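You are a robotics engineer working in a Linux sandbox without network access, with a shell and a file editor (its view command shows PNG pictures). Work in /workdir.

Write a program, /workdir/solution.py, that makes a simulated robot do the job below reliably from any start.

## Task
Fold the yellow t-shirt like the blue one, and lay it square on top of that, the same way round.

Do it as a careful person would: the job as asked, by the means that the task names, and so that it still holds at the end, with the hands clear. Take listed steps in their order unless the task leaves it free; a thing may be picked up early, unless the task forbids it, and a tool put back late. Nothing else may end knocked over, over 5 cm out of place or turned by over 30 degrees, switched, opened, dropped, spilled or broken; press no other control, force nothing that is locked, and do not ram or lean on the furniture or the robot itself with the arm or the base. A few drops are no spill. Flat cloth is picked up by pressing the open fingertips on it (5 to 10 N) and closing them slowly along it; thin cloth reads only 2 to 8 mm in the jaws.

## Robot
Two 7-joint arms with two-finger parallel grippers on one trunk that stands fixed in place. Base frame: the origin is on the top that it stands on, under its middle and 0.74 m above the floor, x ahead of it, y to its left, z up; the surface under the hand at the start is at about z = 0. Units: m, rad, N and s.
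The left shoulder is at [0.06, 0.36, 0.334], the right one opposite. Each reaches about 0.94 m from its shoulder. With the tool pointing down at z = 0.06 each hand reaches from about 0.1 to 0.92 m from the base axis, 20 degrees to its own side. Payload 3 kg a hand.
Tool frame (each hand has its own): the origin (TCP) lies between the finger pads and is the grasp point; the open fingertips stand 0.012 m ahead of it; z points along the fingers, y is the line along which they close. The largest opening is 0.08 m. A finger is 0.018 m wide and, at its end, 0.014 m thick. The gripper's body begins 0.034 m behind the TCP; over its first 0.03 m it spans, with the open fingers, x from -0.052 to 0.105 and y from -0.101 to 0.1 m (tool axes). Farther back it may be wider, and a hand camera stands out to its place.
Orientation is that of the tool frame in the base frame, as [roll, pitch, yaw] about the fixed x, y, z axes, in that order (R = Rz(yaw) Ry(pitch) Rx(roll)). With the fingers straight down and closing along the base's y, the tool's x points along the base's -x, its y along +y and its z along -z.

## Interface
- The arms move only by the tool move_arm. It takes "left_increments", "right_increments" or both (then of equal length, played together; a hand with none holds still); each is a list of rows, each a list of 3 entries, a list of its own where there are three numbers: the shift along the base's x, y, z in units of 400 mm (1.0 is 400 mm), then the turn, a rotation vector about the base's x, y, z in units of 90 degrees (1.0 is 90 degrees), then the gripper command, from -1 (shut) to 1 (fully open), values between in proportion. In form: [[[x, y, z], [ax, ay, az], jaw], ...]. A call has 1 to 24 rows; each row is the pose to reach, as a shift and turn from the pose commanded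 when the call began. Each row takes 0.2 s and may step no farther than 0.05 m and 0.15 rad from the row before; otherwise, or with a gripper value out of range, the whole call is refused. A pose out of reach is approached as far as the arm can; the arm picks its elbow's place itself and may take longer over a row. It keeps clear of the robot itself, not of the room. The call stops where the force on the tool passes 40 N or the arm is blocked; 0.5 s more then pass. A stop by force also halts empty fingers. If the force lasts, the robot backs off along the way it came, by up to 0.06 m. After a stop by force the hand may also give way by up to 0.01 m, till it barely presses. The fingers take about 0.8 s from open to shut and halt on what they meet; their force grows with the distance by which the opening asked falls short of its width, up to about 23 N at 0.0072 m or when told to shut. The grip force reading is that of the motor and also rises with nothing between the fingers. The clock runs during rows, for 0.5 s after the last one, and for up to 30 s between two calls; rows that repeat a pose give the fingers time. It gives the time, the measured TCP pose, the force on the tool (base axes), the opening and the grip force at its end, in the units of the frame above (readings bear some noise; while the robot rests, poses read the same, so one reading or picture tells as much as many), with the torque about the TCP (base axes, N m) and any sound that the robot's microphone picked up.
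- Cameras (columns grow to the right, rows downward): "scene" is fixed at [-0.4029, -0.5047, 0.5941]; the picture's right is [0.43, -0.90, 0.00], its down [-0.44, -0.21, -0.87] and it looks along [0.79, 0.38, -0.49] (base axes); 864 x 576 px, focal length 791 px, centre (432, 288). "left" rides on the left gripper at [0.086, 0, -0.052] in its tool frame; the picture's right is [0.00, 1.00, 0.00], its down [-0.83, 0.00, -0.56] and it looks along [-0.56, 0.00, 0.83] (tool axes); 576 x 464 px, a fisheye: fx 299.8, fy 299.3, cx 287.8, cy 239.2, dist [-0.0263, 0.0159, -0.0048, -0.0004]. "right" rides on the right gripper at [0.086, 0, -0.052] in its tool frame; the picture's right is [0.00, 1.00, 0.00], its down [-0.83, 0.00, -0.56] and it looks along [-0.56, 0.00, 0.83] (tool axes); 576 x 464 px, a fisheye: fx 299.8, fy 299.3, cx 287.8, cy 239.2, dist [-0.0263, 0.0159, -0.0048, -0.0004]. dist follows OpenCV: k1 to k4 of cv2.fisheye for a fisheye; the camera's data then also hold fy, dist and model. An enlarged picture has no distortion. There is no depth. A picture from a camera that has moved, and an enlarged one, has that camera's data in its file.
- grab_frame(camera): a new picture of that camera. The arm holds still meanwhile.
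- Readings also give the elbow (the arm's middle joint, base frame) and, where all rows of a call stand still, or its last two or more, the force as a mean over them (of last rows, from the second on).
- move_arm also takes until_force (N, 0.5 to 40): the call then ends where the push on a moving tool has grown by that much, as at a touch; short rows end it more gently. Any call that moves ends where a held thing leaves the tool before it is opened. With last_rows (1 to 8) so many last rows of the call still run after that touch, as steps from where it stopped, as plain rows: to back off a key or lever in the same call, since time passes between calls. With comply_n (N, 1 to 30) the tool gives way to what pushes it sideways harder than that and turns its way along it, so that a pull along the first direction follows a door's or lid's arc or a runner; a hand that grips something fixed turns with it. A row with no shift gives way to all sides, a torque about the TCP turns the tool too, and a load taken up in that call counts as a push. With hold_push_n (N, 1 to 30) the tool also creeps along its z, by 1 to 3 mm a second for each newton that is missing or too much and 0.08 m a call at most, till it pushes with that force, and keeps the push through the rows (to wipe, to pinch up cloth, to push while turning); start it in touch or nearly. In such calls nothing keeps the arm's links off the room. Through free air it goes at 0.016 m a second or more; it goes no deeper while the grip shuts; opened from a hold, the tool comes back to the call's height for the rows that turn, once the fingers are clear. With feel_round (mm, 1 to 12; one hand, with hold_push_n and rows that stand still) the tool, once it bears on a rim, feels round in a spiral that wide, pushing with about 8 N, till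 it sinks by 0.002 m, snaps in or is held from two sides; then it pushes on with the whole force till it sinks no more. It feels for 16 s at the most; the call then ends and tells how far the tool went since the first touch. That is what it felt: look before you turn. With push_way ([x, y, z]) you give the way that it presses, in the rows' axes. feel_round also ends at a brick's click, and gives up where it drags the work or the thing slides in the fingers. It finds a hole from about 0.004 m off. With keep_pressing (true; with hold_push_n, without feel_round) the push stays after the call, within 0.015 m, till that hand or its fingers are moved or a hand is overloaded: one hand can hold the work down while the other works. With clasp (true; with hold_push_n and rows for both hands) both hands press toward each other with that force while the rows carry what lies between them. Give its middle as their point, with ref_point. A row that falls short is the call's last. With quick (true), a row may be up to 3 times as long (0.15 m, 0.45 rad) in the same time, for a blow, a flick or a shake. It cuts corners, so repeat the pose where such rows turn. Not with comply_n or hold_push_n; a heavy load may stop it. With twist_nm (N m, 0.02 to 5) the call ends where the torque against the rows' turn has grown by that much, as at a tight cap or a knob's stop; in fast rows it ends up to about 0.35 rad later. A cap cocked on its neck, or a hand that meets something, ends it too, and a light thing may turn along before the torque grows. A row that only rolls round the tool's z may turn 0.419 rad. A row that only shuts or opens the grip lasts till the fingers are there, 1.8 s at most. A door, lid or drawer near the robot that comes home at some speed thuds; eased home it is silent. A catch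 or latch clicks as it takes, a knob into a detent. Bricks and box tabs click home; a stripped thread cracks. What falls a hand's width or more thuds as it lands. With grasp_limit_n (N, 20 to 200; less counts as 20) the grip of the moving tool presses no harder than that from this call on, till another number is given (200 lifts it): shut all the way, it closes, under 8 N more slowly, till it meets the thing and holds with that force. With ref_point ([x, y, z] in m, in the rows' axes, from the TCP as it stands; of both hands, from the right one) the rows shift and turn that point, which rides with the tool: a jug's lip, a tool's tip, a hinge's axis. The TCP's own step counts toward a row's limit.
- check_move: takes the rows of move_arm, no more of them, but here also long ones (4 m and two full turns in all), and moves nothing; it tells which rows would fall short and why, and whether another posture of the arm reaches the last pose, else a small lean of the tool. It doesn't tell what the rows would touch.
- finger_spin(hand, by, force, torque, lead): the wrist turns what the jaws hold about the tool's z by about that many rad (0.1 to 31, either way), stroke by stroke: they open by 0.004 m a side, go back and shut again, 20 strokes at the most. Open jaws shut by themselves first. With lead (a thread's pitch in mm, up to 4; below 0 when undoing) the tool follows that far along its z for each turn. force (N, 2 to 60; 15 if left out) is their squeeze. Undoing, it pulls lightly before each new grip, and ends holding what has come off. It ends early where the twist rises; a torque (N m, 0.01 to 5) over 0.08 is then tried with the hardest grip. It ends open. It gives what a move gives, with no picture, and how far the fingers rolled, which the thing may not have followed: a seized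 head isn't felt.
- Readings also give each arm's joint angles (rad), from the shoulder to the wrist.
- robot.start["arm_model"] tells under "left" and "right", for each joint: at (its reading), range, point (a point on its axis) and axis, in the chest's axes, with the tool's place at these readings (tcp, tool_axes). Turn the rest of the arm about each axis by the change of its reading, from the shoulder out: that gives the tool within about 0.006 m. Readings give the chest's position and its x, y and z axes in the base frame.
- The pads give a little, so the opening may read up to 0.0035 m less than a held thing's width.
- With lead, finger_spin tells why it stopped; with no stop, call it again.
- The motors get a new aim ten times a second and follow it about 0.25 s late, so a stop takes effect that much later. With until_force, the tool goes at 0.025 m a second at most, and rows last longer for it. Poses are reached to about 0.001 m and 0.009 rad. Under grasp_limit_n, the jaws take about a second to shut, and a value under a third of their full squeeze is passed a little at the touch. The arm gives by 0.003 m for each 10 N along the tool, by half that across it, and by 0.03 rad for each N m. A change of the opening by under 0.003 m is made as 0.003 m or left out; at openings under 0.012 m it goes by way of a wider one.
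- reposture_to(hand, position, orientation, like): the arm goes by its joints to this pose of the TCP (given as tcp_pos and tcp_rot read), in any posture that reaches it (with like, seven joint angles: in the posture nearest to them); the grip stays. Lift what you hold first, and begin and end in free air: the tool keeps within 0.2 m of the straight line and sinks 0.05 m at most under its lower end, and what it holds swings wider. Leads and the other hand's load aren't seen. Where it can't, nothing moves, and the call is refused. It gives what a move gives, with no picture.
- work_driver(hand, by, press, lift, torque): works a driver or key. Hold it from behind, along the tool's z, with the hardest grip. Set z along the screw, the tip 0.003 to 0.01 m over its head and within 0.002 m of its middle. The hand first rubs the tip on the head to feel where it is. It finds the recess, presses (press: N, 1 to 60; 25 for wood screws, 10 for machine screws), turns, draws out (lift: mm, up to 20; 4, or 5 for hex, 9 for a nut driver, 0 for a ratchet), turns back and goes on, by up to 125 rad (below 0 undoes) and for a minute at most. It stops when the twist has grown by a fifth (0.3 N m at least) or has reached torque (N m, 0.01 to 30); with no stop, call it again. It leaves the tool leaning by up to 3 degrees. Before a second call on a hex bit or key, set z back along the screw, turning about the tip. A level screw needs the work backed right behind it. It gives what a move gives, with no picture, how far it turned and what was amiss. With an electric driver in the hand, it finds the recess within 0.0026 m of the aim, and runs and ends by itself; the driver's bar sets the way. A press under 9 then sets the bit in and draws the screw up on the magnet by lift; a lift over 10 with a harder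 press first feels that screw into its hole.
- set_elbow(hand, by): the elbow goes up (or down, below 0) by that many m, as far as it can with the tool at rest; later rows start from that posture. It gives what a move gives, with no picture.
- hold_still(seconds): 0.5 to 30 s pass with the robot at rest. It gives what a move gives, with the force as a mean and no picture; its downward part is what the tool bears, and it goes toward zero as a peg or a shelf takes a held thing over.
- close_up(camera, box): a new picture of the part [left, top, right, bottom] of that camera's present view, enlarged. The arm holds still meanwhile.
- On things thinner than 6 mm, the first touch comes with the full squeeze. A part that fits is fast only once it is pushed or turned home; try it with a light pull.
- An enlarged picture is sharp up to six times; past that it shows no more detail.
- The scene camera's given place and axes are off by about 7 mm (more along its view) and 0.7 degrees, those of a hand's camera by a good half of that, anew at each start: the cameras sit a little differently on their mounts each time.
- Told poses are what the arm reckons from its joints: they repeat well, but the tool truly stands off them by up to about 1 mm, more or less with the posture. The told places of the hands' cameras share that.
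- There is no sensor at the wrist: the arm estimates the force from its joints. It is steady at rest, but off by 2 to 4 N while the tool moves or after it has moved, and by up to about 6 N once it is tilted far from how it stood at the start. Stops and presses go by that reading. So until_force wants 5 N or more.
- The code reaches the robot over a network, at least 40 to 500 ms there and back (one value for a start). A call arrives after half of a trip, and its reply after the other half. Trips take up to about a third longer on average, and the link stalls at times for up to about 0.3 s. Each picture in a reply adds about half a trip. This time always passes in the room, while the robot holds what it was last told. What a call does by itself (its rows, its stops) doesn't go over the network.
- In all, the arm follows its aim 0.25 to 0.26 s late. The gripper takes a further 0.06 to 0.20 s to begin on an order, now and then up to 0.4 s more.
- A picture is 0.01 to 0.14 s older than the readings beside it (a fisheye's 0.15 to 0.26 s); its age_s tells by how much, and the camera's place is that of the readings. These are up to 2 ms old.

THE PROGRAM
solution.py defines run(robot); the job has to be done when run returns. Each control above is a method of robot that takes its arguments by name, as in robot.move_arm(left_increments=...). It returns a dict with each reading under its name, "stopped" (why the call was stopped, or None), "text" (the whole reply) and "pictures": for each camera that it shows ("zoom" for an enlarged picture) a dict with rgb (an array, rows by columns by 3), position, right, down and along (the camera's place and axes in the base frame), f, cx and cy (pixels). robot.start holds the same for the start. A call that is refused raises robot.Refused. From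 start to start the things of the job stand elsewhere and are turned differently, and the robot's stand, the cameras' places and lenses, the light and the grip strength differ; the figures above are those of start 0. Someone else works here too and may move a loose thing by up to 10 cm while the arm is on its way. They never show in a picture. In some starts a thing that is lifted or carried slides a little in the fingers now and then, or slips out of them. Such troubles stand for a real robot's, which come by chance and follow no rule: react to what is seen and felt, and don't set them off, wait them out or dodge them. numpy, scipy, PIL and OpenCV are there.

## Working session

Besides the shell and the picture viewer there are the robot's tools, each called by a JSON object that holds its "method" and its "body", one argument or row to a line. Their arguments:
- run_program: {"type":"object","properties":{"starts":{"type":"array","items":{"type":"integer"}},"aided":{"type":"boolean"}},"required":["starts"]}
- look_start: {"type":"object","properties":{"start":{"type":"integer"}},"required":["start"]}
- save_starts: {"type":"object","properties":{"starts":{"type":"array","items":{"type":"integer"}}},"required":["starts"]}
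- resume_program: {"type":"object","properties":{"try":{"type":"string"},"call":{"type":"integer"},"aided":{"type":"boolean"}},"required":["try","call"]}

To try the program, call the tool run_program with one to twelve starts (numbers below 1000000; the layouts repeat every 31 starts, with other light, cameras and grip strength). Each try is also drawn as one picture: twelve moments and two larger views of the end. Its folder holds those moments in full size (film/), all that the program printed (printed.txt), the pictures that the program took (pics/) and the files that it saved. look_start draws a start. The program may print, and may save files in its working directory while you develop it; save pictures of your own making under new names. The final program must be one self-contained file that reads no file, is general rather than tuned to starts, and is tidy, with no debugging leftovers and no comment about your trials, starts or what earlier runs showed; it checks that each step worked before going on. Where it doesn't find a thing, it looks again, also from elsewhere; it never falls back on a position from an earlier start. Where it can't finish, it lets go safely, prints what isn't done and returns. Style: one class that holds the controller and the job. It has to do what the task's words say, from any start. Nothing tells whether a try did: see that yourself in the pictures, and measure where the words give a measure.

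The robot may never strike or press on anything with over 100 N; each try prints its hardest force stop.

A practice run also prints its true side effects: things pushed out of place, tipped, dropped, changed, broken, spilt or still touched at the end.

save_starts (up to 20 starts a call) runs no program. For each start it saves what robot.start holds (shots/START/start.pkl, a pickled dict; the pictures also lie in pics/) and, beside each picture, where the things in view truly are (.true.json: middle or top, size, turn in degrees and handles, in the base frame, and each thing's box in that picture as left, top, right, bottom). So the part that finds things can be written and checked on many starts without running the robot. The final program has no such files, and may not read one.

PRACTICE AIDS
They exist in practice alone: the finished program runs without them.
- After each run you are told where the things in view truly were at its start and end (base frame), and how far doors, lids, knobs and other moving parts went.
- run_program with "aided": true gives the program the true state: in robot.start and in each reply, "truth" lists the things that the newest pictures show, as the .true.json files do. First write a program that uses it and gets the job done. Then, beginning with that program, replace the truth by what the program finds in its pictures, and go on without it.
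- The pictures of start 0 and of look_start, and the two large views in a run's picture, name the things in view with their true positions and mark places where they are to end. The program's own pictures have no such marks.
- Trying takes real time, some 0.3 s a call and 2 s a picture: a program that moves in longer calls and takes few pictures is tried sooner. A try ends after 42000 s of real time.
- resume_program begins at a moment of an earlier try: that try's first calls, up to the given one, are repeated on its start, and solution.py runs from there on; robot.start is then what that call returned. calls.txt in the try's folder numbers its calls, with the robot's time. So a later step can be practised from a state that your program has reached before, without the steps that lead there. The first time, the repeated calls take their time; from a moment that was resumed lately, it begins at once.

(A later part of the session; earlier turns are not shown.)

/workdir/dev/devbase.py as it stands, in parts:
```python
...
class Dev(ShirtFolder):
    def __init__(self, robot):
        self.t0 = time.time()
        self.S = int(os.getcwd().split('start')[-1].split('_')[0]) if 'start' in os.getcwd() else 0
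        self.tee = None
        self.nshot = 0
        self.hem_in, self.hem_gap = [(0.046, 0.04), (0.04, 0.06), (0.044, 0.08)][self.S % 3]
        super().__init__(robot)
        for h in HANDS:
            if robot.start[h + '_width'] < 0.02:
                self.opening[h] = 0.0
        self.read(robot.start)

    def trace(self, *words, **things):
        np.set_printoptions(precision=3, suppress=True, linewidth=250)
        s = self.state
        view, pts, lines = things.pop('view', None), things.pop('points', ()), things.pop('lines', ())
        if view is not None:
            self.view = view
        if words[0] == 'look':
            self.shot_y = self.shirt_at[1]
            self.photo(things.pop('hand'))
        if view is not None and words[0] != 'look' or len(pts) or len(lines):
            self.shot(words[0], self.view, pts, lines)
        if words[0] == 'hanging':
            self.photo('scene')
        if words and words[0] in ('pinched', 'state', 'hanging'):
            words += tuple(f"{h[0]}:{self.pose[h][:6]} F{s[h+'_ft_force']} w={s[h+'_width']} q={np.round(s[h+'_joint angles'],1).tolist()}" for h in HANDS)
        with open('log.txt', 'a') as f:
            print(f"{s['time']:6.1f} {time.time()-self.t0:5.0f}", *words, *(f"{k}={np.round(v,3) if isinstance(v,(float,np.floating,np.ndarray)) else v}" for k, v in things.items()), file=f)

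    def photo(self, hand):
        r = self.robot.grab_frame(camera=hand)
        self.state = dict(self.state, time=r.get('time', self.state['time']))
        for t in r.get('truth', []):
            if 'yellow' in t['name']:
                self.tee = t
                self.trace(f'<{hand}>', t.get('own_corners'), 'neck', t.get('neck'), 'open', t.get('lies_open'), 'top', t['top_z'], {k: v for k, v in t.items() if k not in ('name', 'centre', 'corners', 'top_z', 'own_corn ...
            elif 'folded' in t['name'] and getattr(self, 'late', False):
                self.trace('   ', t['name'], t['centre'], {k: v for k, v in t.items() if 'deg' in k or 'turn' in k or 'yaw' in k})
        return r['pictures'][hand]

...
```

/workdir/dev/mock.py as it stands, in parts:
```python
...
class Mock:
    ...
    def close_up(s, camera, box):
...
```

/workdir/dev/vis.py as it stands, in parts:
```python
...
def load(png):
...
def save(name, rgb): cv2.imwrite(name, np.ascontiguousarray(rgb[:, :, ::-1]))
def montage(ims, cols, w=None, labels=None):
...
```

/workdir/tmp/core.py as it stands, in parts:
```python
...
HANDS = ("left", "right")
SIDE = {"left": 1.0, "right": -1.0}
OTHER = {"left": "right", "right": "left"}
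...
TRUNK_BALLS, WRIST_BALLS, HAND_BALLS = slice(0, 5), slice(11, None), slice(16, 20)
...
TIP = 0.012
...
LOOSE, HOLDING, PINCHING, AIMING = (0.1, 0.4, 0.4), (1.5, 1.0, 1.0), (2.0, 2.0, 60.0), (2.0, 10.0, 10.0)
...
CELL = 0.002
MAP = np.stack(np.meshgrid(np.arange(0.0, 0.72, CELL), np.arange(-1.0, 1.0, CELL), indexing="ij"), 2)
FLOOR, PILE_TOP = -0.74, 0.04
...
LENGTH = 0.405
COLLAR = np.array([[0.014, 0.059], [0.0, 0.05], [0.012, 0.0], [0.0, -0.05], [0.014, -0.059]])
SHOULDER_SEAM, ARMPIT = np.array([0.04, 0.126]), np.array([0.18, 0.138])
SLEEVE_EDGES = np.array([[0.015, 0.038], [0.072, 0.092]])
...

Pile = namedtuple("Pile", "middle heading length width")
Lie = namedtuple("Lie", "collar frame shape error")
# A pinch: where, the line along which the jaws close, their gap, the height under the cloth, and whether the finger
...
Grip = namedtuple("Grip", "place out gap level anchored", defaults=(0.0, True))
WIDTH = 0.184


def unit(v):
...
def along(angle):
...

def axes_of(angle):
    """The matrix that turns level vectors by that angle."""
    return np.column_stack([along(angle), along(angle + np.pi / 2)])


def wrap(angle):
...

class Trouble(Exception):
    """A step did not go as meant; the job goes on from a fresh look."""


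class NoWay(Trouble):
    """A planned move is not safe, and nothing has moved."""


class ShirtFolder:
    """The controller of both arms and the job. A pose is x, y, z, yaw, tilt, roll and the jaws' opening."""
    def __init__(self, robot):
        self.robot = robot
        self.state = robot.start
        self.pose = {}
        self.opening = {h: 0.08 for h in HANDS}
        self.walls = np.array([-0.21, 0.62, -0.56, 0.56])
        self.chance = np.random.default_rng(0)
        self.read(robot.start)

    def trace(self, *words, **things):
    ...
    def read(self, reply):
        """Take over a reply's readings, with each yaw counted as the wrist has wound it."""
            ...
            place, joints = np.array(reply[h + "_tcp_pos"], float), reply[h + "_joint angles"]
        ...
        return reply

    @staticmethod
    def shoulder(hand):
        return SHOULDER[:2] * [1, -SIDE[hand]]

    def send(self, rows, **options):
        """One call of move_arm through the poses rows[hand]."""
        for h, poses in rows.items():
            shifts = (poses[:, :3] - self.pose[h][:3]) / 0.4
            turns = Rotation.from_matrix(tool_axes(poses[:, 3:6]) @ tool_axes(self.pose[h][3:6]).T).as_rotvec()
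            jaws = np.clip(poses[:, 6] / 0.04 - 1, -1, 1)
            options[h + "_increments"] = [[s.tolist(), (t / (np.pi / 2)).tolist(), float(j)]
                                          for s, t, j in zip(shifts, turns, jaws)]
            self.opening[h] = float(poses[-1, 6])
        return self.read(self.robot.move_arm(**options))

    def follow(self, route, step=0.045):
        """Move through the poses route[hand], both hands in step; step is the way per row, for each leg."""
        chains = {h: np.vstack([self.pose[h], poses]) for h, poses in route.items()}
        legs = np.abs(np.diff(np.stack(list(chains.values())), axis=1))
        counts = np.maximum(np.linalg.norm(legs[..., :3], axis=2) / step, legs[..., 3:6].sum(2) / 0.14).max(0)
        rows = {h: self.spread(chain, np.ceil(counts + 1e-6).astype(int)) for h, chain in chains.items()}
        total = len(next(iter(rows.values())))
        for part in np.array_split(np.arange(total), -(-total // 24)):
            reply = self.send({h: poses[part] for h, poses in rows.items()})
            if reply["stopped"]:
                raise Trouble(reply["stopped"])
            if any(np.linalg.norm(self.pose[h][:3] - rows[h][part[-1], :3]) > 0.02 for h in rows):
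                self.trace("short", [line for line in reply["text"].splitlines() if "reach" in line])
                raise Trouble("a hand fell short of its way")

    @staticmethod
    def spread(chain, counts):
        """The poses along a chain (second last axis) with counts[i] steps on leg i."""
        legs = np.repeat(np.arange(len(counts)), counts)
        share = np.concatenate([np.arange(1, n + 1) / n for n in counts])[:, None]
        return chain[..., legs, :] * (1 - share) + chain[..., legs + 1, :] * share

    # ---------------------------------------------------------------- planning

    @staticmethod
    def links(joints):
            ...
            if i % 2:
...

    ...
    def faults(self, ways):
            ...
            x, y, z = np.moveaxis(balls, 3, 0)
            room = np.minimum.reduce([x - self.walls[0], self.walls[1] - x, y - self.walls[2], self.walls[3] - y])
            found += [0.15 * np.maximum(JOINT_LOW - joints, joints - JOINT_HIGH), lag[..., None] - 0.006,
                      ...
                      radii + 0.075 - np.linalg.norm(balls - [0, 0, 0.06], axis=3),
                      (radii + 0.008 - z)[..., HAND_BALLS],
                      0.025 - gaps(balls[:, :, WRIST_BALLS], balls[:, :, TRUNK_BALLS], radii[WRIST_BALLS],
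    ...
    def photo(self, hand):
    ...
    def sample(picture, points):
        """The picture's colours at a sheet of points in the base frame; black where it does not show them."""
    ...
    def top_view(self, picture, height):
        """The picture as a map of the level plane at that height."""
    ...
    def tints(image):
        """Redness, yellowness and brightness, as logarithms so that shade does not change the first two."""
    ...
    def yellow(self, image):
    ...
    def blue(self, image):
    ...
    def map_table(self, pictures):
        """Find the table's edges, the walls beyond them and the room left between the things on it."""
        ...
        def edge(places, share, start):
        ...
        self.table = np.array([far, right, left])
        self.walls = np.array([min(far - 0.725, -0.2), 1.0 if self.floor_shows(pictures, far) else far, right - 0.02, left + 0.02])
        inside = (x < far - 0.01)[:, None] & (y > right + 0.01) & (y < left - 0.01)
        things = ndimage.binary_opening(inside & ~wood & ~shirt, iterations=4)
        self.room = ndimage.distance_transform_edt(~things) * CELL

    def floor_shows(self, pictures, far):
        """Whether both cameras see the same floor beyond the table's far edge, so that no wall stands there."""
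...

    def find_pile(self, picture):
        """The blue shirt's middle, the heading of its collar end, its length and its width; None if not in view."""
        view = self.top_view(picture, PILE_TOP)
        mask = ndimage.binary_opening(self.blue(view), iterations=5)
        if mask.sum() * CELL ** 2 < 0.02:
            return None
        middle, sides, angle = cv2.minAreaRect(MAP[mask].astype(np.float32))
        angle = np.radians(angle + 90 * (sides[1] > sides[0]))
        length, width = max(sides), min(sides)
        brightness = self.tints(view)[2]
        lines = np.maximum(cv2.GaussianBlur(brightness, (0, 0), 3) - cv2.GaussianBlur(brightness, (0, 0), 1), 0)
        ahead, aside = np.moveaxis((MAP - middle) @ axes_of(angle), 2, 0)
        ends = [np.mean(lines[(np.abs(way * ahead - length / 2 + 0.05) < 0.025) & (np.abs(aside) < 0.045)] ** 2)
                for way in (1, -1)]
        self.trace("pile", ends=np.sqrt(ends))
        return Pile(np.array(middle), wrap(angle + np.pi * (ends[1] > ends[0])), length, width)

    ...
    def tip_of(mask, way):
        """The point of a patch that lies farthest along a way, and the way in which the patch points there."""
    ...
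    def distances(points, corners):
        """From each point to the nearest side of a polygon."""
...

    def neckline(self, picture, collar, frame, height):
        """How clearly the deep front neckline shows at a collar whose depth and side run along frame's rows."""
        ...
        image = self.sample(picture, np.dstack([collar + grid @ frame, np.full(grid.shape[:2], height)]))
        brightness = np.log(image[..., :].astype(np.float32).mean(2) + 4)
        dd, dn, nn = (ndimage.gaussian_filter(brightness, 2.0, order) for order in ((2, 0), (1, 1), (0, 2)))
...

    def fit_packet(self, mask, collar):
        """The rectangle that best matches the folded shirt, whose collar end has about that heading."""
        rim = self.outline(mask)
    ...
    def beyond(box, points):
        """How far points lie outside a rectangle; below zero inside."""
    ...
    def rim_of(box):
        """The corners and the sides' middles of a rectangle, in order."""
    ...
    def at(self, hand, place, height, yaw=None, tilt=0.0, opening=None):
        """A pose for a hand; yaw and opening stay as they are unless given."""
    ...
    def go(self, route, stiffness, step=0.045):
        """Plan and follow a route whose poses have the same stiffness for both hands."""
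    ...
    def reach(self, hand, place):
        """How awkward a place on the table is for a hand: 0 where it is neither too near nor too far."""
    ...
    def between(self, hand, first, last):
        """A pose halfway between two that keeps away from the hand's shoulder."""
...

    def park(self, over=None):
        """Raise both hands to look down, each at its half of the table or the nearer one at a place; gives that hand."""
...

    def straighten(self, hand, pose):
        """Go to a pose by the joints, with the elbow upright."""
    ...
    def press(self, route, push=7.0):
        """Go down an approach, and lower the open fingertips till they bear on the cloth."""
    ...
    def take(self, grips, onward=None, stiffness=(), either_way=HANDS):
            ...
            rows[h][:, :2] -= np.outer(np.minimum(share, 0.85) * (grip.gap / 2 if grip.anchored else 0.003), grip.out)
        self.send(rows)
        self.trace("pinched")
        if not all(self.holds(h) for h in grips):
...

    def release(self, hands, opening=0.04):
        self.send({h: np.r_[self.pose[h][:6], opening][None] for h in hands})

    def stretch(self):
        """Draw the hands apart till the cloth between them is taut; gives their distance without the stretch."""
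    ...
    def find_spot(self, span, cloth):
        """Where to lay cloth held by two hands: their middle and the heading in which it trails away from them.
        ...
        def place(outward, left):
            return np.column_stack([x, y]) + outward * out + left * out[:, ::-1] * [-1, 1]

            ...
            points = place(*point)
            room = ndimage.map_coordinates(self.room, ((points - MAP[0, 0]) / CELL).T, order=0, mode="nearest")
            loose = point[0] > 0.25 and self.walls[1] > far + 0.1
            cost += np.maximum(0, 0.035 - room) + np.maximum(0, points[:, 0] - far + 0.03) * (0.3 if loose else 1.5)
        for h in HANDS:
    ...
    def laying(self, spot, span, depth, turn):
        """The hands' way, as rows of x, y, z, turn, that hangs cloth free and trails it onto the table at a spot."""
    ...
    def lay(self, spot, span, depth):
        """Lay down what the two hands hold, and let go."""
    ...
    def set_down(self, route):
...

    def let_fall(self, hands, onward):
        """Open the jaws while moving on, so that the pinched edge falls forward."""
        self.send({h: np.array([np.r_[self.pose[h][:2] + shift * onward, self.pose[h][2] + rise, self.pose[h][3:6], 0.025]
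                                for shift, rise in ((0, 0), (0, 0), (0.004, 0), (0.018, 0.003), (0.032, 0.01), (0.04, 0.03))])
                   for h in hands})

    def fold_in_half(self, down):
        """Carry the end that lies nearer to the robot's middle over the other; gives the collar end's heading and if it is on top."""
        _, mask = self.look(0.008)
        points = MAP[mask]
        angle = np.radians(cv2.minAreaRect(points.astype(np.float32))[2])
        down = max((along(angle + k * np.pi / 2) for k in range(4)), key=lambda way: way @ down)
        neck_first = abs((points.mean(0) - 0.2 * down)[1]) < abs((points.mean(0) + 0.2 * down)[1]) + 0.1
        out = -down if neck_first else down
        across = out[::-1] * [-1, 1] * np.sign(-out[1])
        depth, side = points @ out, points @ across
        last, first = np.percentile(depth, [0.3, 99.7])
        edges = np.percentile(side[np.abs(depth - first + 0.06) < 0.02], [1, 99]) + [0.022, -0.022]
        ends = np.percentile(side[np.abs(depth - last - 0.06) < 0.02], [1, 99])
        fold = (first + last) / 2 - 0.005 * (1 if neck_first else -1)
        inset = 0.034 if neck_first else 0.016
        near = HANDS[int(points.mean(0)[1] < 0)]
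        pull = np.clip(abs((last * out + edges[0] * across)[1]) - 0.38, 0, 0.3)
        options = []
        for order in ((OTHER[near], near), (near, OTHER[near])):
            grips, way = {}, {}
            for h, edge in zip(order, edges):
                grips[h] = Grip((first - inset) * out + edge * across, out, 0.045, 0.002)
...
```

View /workdir/tmp/m.png

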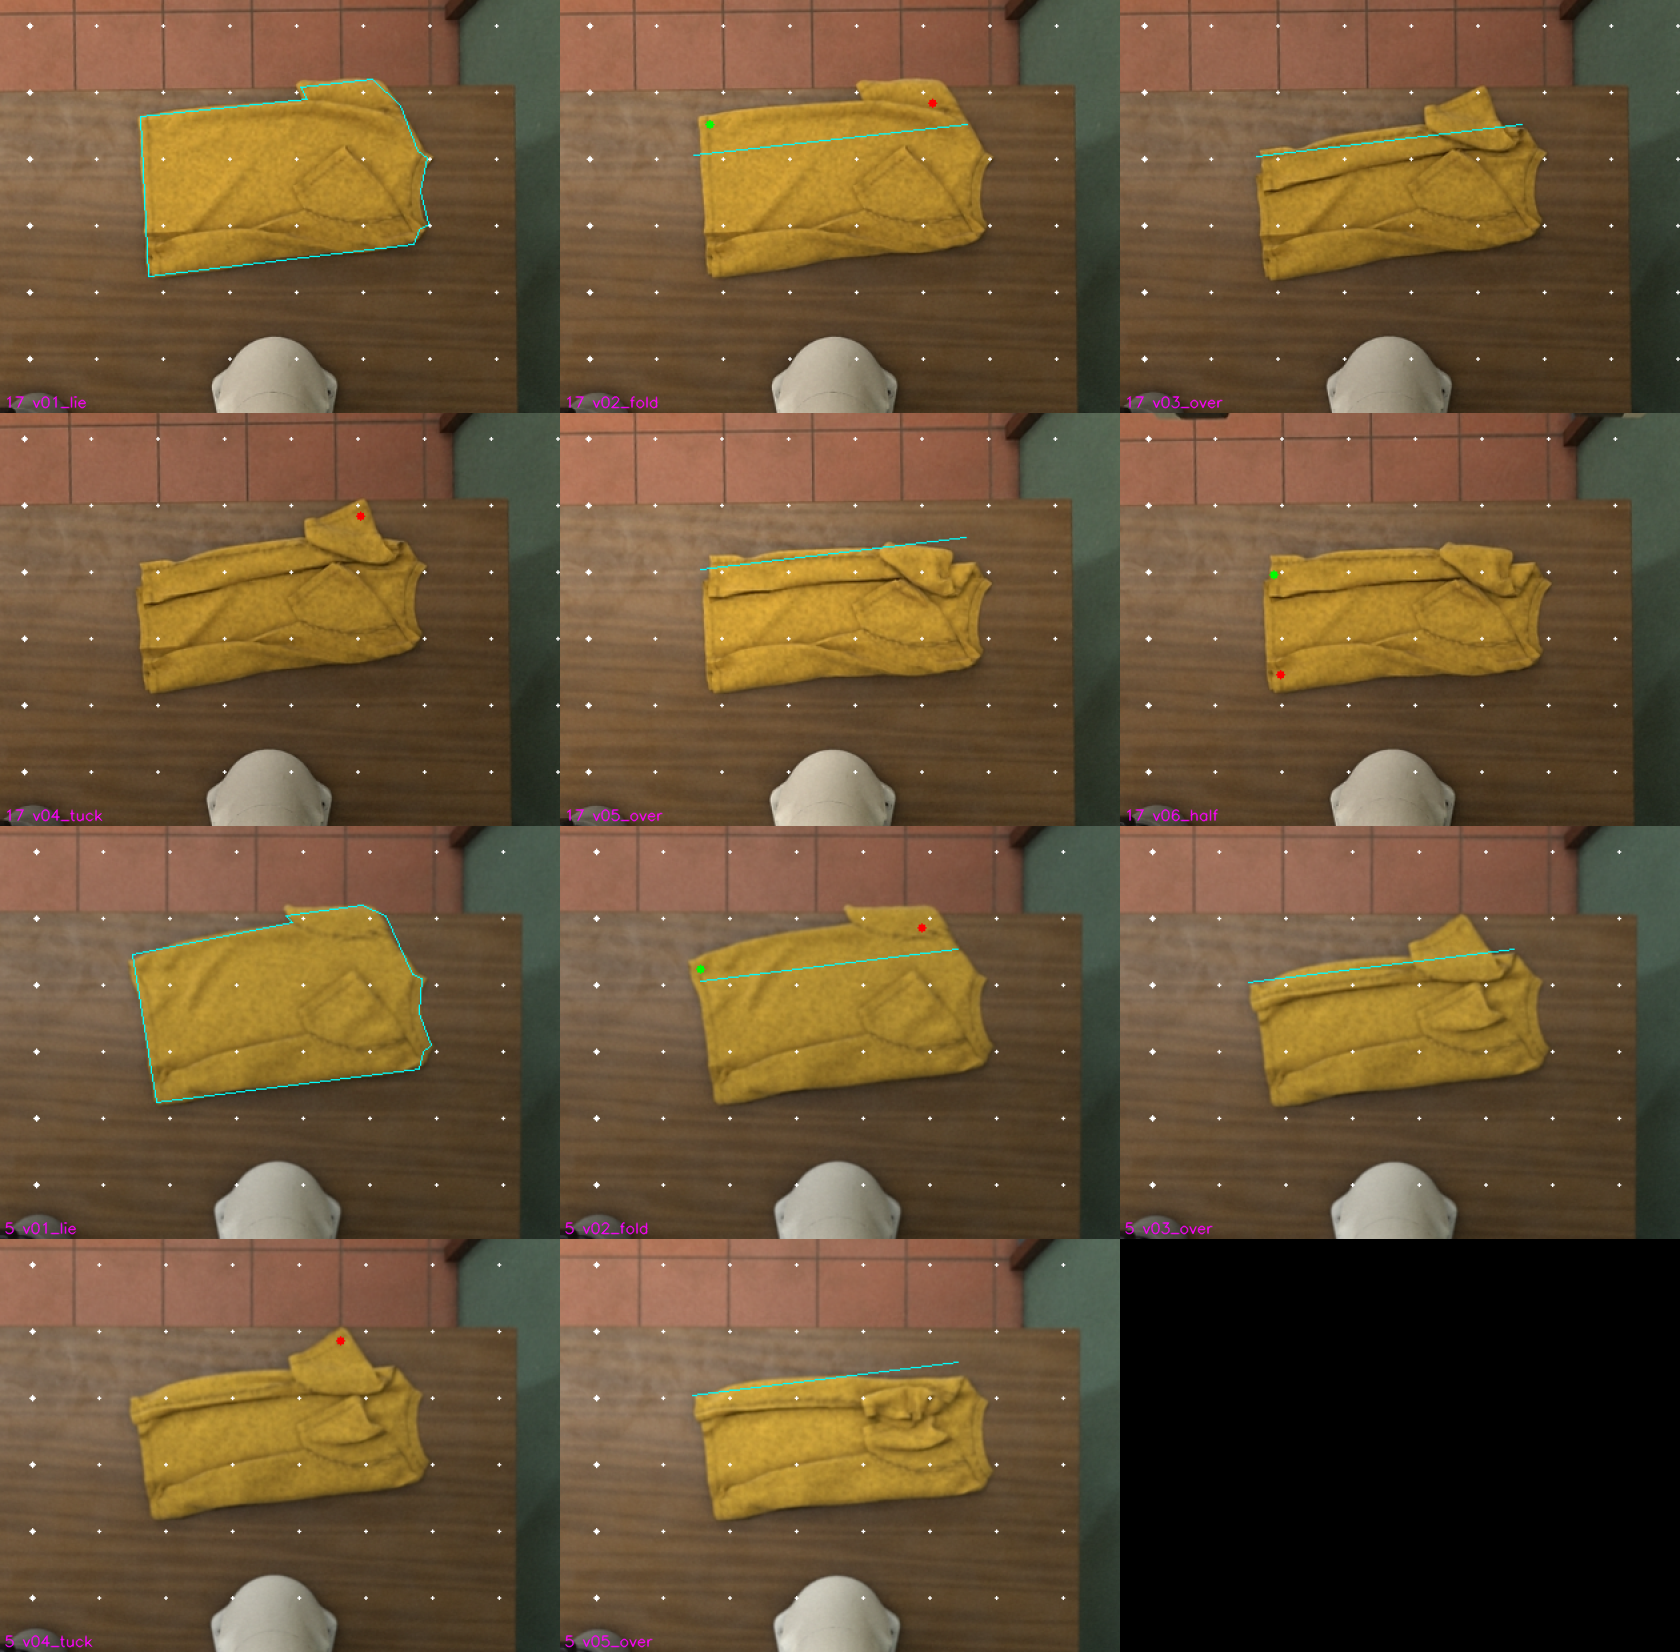

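```bash
cd /workdir && cp -r src tmp/src_v1 && python - <<'E'
def sub(path, old, new):
    s=open(path).read(); assert s.count(old)==1, (path, old[:50], s.count(old)); open(path,'w').write(s.replace(old,new))
H='src/00_head.py'
sub(H,'''Pile = namedtuple("Pile", "middle heading length width")
Lie = namedtuple("Lie", "collar frame shape error")''','''# The folded shirt's width between the creases at its collar end and at its hem.
WIDTHS = (0.182, 0.172)

# A folded shirt, with the heading of its collar end; a flat one, with the axes of its depth and side as rows of frame.
Box = namedtuple("Box", "middle heading length width")
Lie = namedtuple("Lie", "collar frame shape corners error")''')
sub(H,'''WIDTH = 0.184
''','')
sub(H,'''def axes_of(angle):''','''def left_of(v):
    return v[..., ::-1] * [-1, 1]


def axes_of(angle):''')
sub(H,'''class Trouble(Exception):
    """A step did not go as meant; the job goes on from a fresh look."""
''','''class Trouble(Exception):
    """A step did not go as meant; it is tried again from a fresh look."""


class Mess(Trouble):
    """The shirt is not in the shape that a step needs; it has to be shaken out anew."""
''')
sub(H,'''        self.chance = np.random.default_rng(0)
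''','''        self.table = self.room = self.pile = self.shirt_at = self.collar = None
        self.chance = np.random.default_rng(0)
''')
A='src/10_arm.py'
sub(A,'''            room = np.minimum.reduce(''','''            ground = np.clip(PILE_TOP - self.beyond(self.pile, balls[..., :2]), 0, PILE_TOP) if self.pile else 0
            room = np.minimum.reduce(''')
sub(A,'(radii + 0.008 - z)[..., HAND_BALLS]','np.maximum(radii + 0.008 - z, radii + ground - z)[..., HAND_BALLS]')
sub('src/20_sight.py','''        self.walls = np.array([min(far - 0.725, -0.2), 1.0 if self.floor_shows(pictures, far) else far, right - 0.02, left + 0.02])
''','''        front = 1.0 if self.floor_shows(pictures, far) else far
        self.walls = np.array([min(far - 0.725, -0.2), front, right - 0.02, left + 0.02])
''')
sub('src/20_sight.py','''        self.room = ndimage.distance_transform_edt(~things) * CELL
''','''        self.room = ndimage.distance_transform_edt(~things & (self.beyond(self.pile, MAP) > 0)) * CELL

    def room_at(self, points):
        """How far points on the table are from the nearest thing."""
        return ndimage.map_coordinates(self.room, ((np.atleast_2d(points) - MAP[0, 0]) / CELL).T, order=0, mode="nearest")
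''')
s=open('src/20_sight.py').read()
s=s[:s.index('    def find_pile')]+'''    def find_pile(self, picture):
        """The blue shirt, whose collar end is the one with seams; None unless all of it shows."""
        view = self.top_view(picture, PILE_TOP)
        mask = ndimage.binary_opening(self.blue(view), iterations=5)
        if mask.sum() * CELL ** 2 < 0.028:
            return None
        _, sides, angle = cv2.minAreaRect(MAP[mask].astype(np.float32))
        box = self.fit_box(mask, np.radians(angle + 90 * (sides[1] > sides[0])))
        brightness = self.tints(view)[2]
        lines = np.maximum(cv2.GaussianBlur(brightness, (0, 0), 3) - cv2.GaussianBlur(brightness, (0, 0), 1), 0)
        ahead, aside = np.moveaxis((MAP - box.middle) @ axes_of(box.heading), 2, 0)
        ends = [np.mean(lines[(np.abs(way * ahead - box.length / 2 + 0.05) < 0.025) & (np.abs(aside) < 0.045)] ** 2)
                for way in (1, -1)]
        self.trace("pile", ends=np.sqrt(ends))
        return box._replace(heading=wrap(box.heading + np.pi * (ends[1] > ends[0])))
'''
open('src/20_sight.py','w').write(s)

s=open('src/25_shirt.py').read()
a=s.index('    @staticmethod\n    def shirt_corners'); b=s.index('    def neckline')
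s=s[:a]+'''    @staticmethod
    def far_sleeve(far_pit, swing, sleeve):
        """The outline, as depth and side, from the far armpit round the sleeve and along the collar."""
        shoulder, armpit = SHOULDER_SEAM + [0, far_pit - ARMPIT[1]], np.array([ARMPIT[0], far_pit])
        cuff = [root + sleeve * axes_of(swing) @ edge for root, edge in zip((armpit, shoulder), SLEEVE_EDGES)]
        return [armpit, *cuff, shoulder, *COLLAR]

    def fit_outline(self, mask, outline, usual, leeway, slant):
        """The outline(*shape), lying across in front of the robot with its neck either way, that best matches a patch."""
        rim, usual, leeway = self.outline(mask)[::2], np.array(usual), np.array(leeway)
        apart = ndimage.distance_transform_edt(mask == ndimage.binary_erosion(mask)) * CELL
        model = outline(*usual)
        counts = np.ceil(np.linalg.norm(np.roll(model, -1, 0) - model, axis=1) / 0.03).astype(int)

        def frame(angle, side):
            return axes_of(angle).T * [[1], [side]]

        def placed(values, side):
            corners = values[:2] + outline(*values[3:]) @ frame(values[2], side)
            return corners, self.spread(np.vstack([corners, corners[:1]]), counts)

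        def misses(values, side):
            corners, marks = placed(values, side)
            back = ndimage.map_coordinates(apart, ((marks - MAP[0, 0]) / CELL).T, order=1, mode="nearest")
            return np.r_[self.distances(rim, corners), back, 0.005 * (values[3:] - usual) / leeway]

        fits = []
        for side, turn, shift in product((1, -1), (-0.25, 0.0, 0.25), (0.0, 0.02)):
            start = np.r_[0, 0, turn - side * (np.pi / 2 + slant), usual]
            start[:2] = rim.mean(0) - placed(start, side)[1].mean(0) + [shift, 0]
            fits.append((least_squares(misses, start, args=(side,), loss="soft_l1", f_scale=0.003, max_nfev=12,
                                       x_scale=np.r_[0.02, 0.02, 0.1, leeway]), side))
        fit, side = min(fits, key=lambda f: f[0].cost)
        self.trace("fits", costs=np.array([1e3 * min(f.cost for f, s in fits if s == k) for k in (1, -1)]))
        return Lie(fit.x[:2], frame(fit.x[2], side), fit.x[3:], placed(fit.x, side)[0],
                   np.sqrt(np.mean(fit.fun[:len(rim)] ** 2)))

    def fit_slanting(self, mask):
        """The shirt lying doubled along the line from its near cuff to its far hem corner."""
        def outline(hem_depth, hem_side, cuff_depth, cuff_side, swing, sleeve):
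            return np.array([(hem_depth, hem_side), *self.far_sleeve(ARMPIT[1], swing, sleeve),
                             SHOULDER_SEAM * [1, -1], (cuff_depth, cuff_side)])

        return self.fit_outline(mask, outline, (LENGTH, ARMPIT[1], 0.12, -0.21, 0.0, 1.0),
                                (0.02, 0.02, 0.02, 0.02, 0.2, 0.2), 0.85)

    def fit_flat(self, mask):
        """The shirt lying flat with its near side folded in."""
        def outline(near_top, near_hem, far_pit, far_hem, near_length, far_length, swing, sleeve):
            shoulder = np.interp(near_top, (COLLAR[0, 1], SHOULDER_SEAM[1]), (COLLAR[0, 0], SHOULDER_SEAM[0]))
            return np.array([(near_length, -near_hem), (far_length, far_hem), *self.far_sleeve(far_pit, swing, sleeve),
                             (shoulder, -near_top)])

        return self.fit_outline(mask, outline, (0.1, 0.1, ARMPIT[1], ARMPIT[1], LENGTH, LENGTH, 0.0, 1.0),
                                (0.03, 0.04, 0.012, 0.025, 0.02, 0.02, 0.2, 0.4), 0.0)

'''+s[b:]
s=s.replace('def fit_packet','def fit_box').replace('Pile(','Box(').replace('image[..., :]','image')
s=s.replace('''"""The rectangle that best matches the folded shirt, whose collar end has about that heading."""''','''"""The rectangle that best matches a folded shirt whose collar end has about that heading."""''')
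open('src/25_shirt.py','w').write(s)

C='src/30_cloth.py'
s=open(C).read()
a=s.index('    def park('); b=s.index('    def straighten')
s=s[:a]+'''    @staticmethod
    def first_clear(action, options):
        """Do an action with the first of the options for which the arms have a clear way."""
        for option in options:
            try:
                return action(option)
            except NoWay:
                pass
        raise NoWay("no clear way for the arms")

    def park(self, over=None):
        """Raise both hands to look down, each at its half of the table or the nearer one at a place; gives that hand."""
        places = {h: (0.38, 0.34 * SIDE[h]) for h in HANDS}
        near = None if over is None else HANDS[int(over[1] < 0)]
        if near:
            places[near] = (np.clip(over[0] + 0.03, 0.36, 0.42), np.clip(over[1], self.walls[2] + 0.15, self.walls[3] - 0.15))
            places[OTHER[near]] = (0.38, -SIDE[near] * max(0.34, 0.42 - abs(over[1])))

        def lift(groups):
            for group in groups:
                route = {}
                for h in group:
                    risen = np.r_[self.pose[h][:2], max(self.pose[h][2] + 0.03, 0.1), self.pose[h][3:]]
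                    end = self.at(h, places[h], 0.52, yaw=0.0, tilt=0.35, opening=0.08)
                    route[h] = [risen if risen[2] < 0.3 else self.pose[h], self.between(h, risen, end), end]
                if any(np.abs(route[h][-1] - self.pose[h]).max() > 0.02 for h in group):
                    self.go(route, [HOLDING, LOOSE, AIMING])

        self.first_clear(lift, ([HANDS], [HANDS[:1], HANDS[1:]], [HANDS[1:], HANDS[:1]]))
        for h in HANDS:
            if abs(self.state[h + "_joint angles"][2]) > 0.5:
                self.straighten(h, self.pose[h])
        return near

'''+s[b:]
a=s.index('        self.send(rows)\n        self.trace("pinched")'); b=s.index('    def release')
s=s[:a]+'''        if self.send(rows)["stopped"]:
            self.release(grips, 0.0)
        self.trace("pinched")
        if not all(self.holds(h) for h in grips):
            raise Trouble("a pinch came up empty")
        return {h: poses[3:] for h, poses in route.items()}

    def slide(self, box, goal, level, push):
        """Set a hand's open fingertips on the folded shirt, and slide and turn it from where it lies to a goal."""
        turn = wrap(goal.heading - box.heading)

        def approach(option):
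            hand, offset = option
            places = [box.middle + share * (goal.middle - box.middle) + axes_of(share * turn) @ offset
                      for share in (0, 1 / 3, 2 / 3, 1)]
            way = [(*place, level + TIP + 0.002, (i + 1) / 3 * turn) for i, place in enumerate(places[1:])]
            arm = min((place - self.shoulder(hand) for place in places), key=np.linalg.norm)
            grip = Grip(places[0], axes_of(-turn / 2) @ left_of(unit(arm)), 0.08, level)
            return self.approach({hand: grip}, {hand: way}, [PINCHING] * 3, shut=False)

        middle = (box.middle + goal.middle) / 2
        options = [(h, shift * unit(middle - self.shoulder(h))) for h in HANDS for shift in (0.0, 0.025, 0.05, -0.03)]
        options.sort(key=lambda o: sum(self.reach(o[0], b.middle + o[1]) for b in (box, goal)) + 0.5 * np.linalg.norm(o[1]))
        route = self.first_clear(approach, options[:5])
        self.press(route, push)
        for h, poses in route.items():
            poses[:, 2] = self.pose[h][2]
            self.follow({h: poses[3:]}, 0.022)
        self.trace("state")
        self.shirt_at = goal.middle

    def holds(self, hand):
        return self.opening[hand] == 0 and 0.0008 < self.state[hand + "_width"] < 0.025

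'''+s[b:]
s=s.replace('''    def stretch(self):''','''    def let_fall(self, hands, onward):
        """Open the jaws while moving on, so that the pinched edge falls forward."""
        steps = ((0, 0), (0, 0), (0.004, 0), (0.018, 0.003), (0.032, 0.01), (0.04, 0.03))
        self.send({h: np.array([np.r_[self.pose[h][:3] + [*(shift * onward), rise], self.pose[h][3:6], 0.025]
                                for shift, rise in steps]) for h in hands})

    def let_go(self):
        """Bring whatever hangs from the hands down to the table, and open them."""
        high = sorted((h for h in HANDS if self.holds(h) and self.pose[h][2] > 0.1), key=lambda h: abs(self.pose[h][1]))
        for h in HANDS:
            if self.opening[h] < 0.02 and h not in high[:1]:
                self.release([h])
        for h in high[:1]:
            spot = self.free_spot()
            try:
                self.go({h: [self.at(h, spot, max(self.pose[h][2], 0.3)), self.at(h, spot - [0.04, 0], 0.08)]}, [LOOSE] * 2)
            except Trouble:
                pass
            self.shirt_at = self.pose[h][:2]
            self.release([h])

    def free_spot(self):
        """A free place on the table that both hands reach well."""
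        spots = np.column_stack([np.full(41, 0.38), np.linspace(-0.2, 0.2, 41)])
        return spots[np.argmax(np.minimum(self.room_at(spots), 0.15) - 0.2 * np.abs(spots[:, 1]))]

    def stretch(self):''')
s=s.replace('''            room = ndimage.map_coordinates(self.room, ((points - MAP[0, 0]) / CELL).T, order=0, mode="nearest")
''','').replace('''cost += np.maximum(0, 0.035 - room) + np.maximum(0, points[:, 0] - far + 0.03) * (0.3 if loose else 1.5)''','''cost += np.maximum(0, 0.035 - self.room_at(points))
            cost += np.maximum(0, points[:, 0] - far + 0.03) * (0.3 if loose else 1.5)''').replace('left * out[:, ::-1] * [-1, 1]','left * left_of(out)')
open(C,'w').write(s)
E
cat > src/40_job.py <<'E'

    # ---------------------------------------------------------------- looking

    def survey(self):
        """Find the pile and the shirt, from other places too if need be, and map the table."""
        for over in (None, (0.4, 0.1), (0.3, 0.55), (0.3, -0.55)):
            self.park(over)
            pictures = {h: self.photo(h) for h in HANDS}
            shirt = self.yellow(np.where(MAP[..., 1:] > 0, *(self.top_view(pictures[h], 0.01) for h in HANDS)))
            piles = [(abs(pile.middle[1] - self.pose[h][1]), pile) for h in HANDS if (pile := self.find_pile(pictures[h]))]
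            if piles:
                self.pile = min(piles, key=lambda found: found[0])[1]
            if shirt.any() and (piles or self.pile and self.beyond(self.pile, MAP[shirt]).min() < 0):
                self.shirt_at = MAP[shirt].mean(0)
                self.map_table(pictures)
                self.trace("survey", table=self.table, walls=self.walls, pile=np.hstack(self.pile), shirt=self.shirt_at)
                return
        raise Trouble("the yellow shirt or the blue one is not to be seen")

    def close_look(self, place):
        """A sharp picture from above a place."""
        hand = self.park(place)
        self.trace("look", hand=hand)
        return self.robot.close_up(camera=hand, box=[108, 20, 468, 380])["pictures"]["zoom"]

    def look(self, height=0.004):
        """A sharp picture of the shirt, and its patch on the map."""
        for _ in range(3):
            picture, expected = self.close_look(self.shirt_at), self.shirt_at
            view = self.top_view(picture, height)
            mask = self.yellow(view)
            self.trace("view", view=view)
            if not mask.any():
                self.survey()
                continue
            self.shirt_at = MAP[mask].mean(0)
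            if np.linalg.norm(self.shirt_at - expected) < 0.1:
                return picture, mask
        raise Trouble("the shirt is not to be seen whole")

    def within(self, mask, point, inset):
        """The point of a patch nearest to one given that lies inset from its rim and clear of the table's edge."""
        points = MAP[(ndimage.distance_transform_edt(mask) * CELL >= inset) & (MAP[..., 0] < self.table[0] - 0.025)]
        if not len(points):
            raise Trouble("no part of the shirt lies where it can be pinched")
        return points[np.argmin(np.linalg.norm(points - point, axis=1))]

    def corner_near(self, mask, point, way):
        """The shirt's corner that points that way near a point."""
        near = mask & (np.linalg.norm(MAP - point, axis=2) < 0.045) & (MAP[..., 0] < self.table[0])
        return self.tip_of(near, way)[0] if near.any() else point

    # ------------------------------------------------------------ spreading out

    def hang_length(self, hand):
        """How far the shirt hangs below a hand, as the other hand's camera sees it."""
        picture, top = self.photo(OTHER[hand]), self.pose[hand][:3]
        across = np.r_[left_of(unit(top[:2] - picture["position"][:2])), 0]
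        drop, aside = np.meshgrid(np.arange(0, top[2] + 0.03, CELL), np.arange(-0.2, 0.2, CELL), indexing="ij")
        mask = self.yellow(self.sample(picture, top + aside[..., None] * across - drop[..., None] * [0, 0, 1]))
        if not mask.any():
            raise Trouble("the shirt does not hang from the hand")
        return min(drop[mask].max(), 0.5)

    def take_lowest(self, hand):
        """Let the shirt hang from a hand, trail its lowest end onto the table and pinch that with the other hand."""
        other, side, spot = OTHER[hand], SIDE[hand], self.free_spot()
        held, idle = self.pose[hand], self.pose[other]
        watch = self.at(other, spot + [0.02, -side * 0.3], 0.34, side * np.pi / 2, tilt=-0.3, opening=0.08)
        aside = self.at(other, (max(idle[0], 0.36), -side * max(-side * idle[1], -side * watch[1])), max(idle[2], 0.32))
        yaw = np.clip(held[3] * -side, 0.0, 2.0) * -side
        self.go({hand: [self.at(hand, 0.7 * held[:2] + 0.3 * spot, max(0.3, held[2])), self.at(hand, spot, 0.55, yaw)],
                 other: [aside, watch]}, [LOOSE, HOLDING])
        length = self.hang_length(hand)
        self.trace("state", length=length)
        self.go({hand: [self.at(hand, spot, min(length + 0.02, 0.54)),
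                        self.at(hand, spot + [0.03, side * 0.25], max(length - 0.21, 0.1))],
                 other: [self.at(other, spot + [0.02, -side * 0.26], 0.32, tilt=0.0),
                         self.at(other, spot + [0.02, -side * 0.07], 0.24, tilt=0.25)]}, [LOOSE, HOLDING], 0.035)
        view = self.top_view(self.photo(other), 0.004)
        mask = self.yellow(view) & (np.linalg.norm(MAP - spot, axis=2) < 0.2)
        if not mask.any():
            raise Trouble("the shirt's end did not reach the table")
        tip, out = self.tip_of(mask, [0, -side])
        self.trace("tip", view=view, points=[tip])
        self.take({other: Grip(tip - 0.018 * out, left_of(out), 0.04, anchored=False)})
        return length

    def hand_over_hand(self, hand, from_corner):
        """Work on to a cuff and the opposite hem corner, and lay the shirt down from those."""
        for turn in range(6):
            if self.take_lowest(hand) > 0.42 and (turn or from_corner):
                middle = 1.5 * self.free_spot()[1]
                self.go({h: [self.at(h, self.pose[h], 0.15 + self.pose[h][2] / 2),
                             self.at(h, (0.42, middle + SIDE[h] * 0.2), 0.37)] for h in HANDS}, [LOOSE, HOLDING])
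                span = self.stretch()
                if span > 0.43:
                    cloth = [(0, left) for left in (-span / 2, -0.1, 0, 0.1, span / 2)] + [(0.23, -0.1), (0.23, 0.1)]
                    spot = self.find_spot(span, cloth)
                    self.lay(spot, span - 0.01, 0.26)
                    self.shirt_at = spot[0] + 0.1 * along(spot[1])
                    return
            self.release([hand], 0.07)
            hand = OTHER[hand]
        raise Trouble("the shirt does not come to hang by its corners")

    def shake_out(self):
        """Pick the shirt up by any end and get it by two opposite corners."""
        self.survey()
        _, mask = self.look(0.012)
        neck = max((1, -1), key=lambda neck: -abs(self.side_spot(neck)[0][1] + 0.2 * neck))
        inside = self.beyond(self.pile, MAP)
        if (mask & (inside < -0.05)).any():
            place = self.within(mask, self.pile.middle, 0.005)
            grips = [Grip(place, along(self.pile.heading + turn), 0.05, PILE_TOP + 0.006, False) for turn in (0, 1.57)]
        else:
            tips = (self.tip_of(mask & (inside > 0.02), along(angle)) for angle in np.arange(0, 6.2, 0.5))
            grips = [Grip(self.within(mask, tip - 0.02 * out, 0.005), left_of(out), 0.05, 0.002, False) for tip, out in tips]

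        def cost(option):
            hand, grip = option
            return (self.reach(hand, grip.place) + max(0, 0.06 - self.room_at(grip.place)[0]) - 0.02 * neck * SIDE[hand]
                    + max(0, grip.place[0] - self.table[0] + 0.05) + 0.01 * self.chance.random())

        taken = self.first_clear(lambda option: self.take(dict([option])), sorted(product(HANDS, grips), key=cost)[:6])
        self.hand_over_hand(*taken, from_corner=False)

    def side_spot(self, neck):
        """The spot for the shirt laid down from one side, with its neck to the left (1) or right (-1)."""
        body = [(outward, neck * left) for outward in (0, 0.22) for left in (-0.19, -0.1, 0, 0.1, 0.2)]
        return self.find_spot(0.35, body + [(0.3, neck * 0.11)])

    def turn_over(self, shoulder, hem, span=None):
        """Lift the shirt by a shoulder and the hem on that side, and trail it down with that side nearest.

        Without a span, the distance for the hands is found by feel."""
        neck = np.sign(shoulder.place[1] - hem.place[1])
        grips = dict(zip(HANDS, (shoulder, hem)[::int(neck)]))
        spot = self.side_spot(neck)
        apart = grips["left"].place - grips["right"].place
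        turn = wrap(spot[1] + np.pi / 2 - heading(apart))
        way = self.laying(spot, span or min(np.linalg.norm(apart), 0.34), 0.3 if span else 0.34, turn)
        for h in HANDS:
            way[h].insert(0, (*(0.6 * grips[h].place + 0.4 * np.array(way[h][0][:2])), 0.2, 0.4 * turn))
        route = self.take(grips, way, [HOLDING] * 6)
        if span:
            self.set_down(route)
        else:
            self.follow({h: poses[:2] for h, poses in route.items()})
            self.lay(spot, self.stretch(), 0.34)
        self.shirt_at = spot[0] + 0.13 * along(spot[1])

    def shoulder_grip(self, lie, mask):
        return Grip(self.within(mask, lie.collar + [0.045, 0.103] @ lie.frame, 0.012), lie.frame[1], 0.04, anchored=False)

    def open_out(self):
        """From the slanting lie, lift the far shoulder and its hem corner; the neck is to end where both hands reach it."""
        for _ in range(3):
            self.survey()
            _, mask = self.look()
            lie = self.fit_slanting(mask)
            self.trace("slanting", shape=lie.shape, error=lie.error, lines=[lie.corners])
            if lie.error > 0.013:
                break
            tip, out = self.tip_of(mask, unit(lie.corners[0] - lie.corners[-1]))
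            hem = Grip(tip - 0.018 * out, left_of(out), 0.04, anchored=False)
            neck = np.sign(lie.collar[1] - tip[1])
            if neck * self.side_spot(neck)[0][1] < 0.11:
                self.turn_over(self.shoulder_grip(lie, mask), hem)
                return
            hand = HANDS[int(neck < 0)]
            self.take({hand: hem})
            self.hand_over_hand(hand, from_corner=True)
        raise Mess("the shirt does not lie spread between its corners")

    def lay_flat(self):
        """Turn the shirt over till it lies flat on its face with the near side folded in; gives how it lies."""
        for _ in range(6):
            picture, mask = self.look()
            lie = self.fit_flat(mask)
            front = self.neckline(picture, lie.collar, lie.frame, 0.004)[0]
            near_top, near_hem, _, far_hem, near_length, far_length, _, _ = lie.shape
            self.trace("lie", shape=lie.shape, error=lie.error, front=front, lines=[lie.corners])
            if lie.error > 0.014:
                break
            clean = lie.error < 0.006 and min(near_length, far_length) > 0.385
            if clean and front < 0.31 and 0.075 < near_top < 0.112 and 0.2 < near_hem + far_hem < 0.255:
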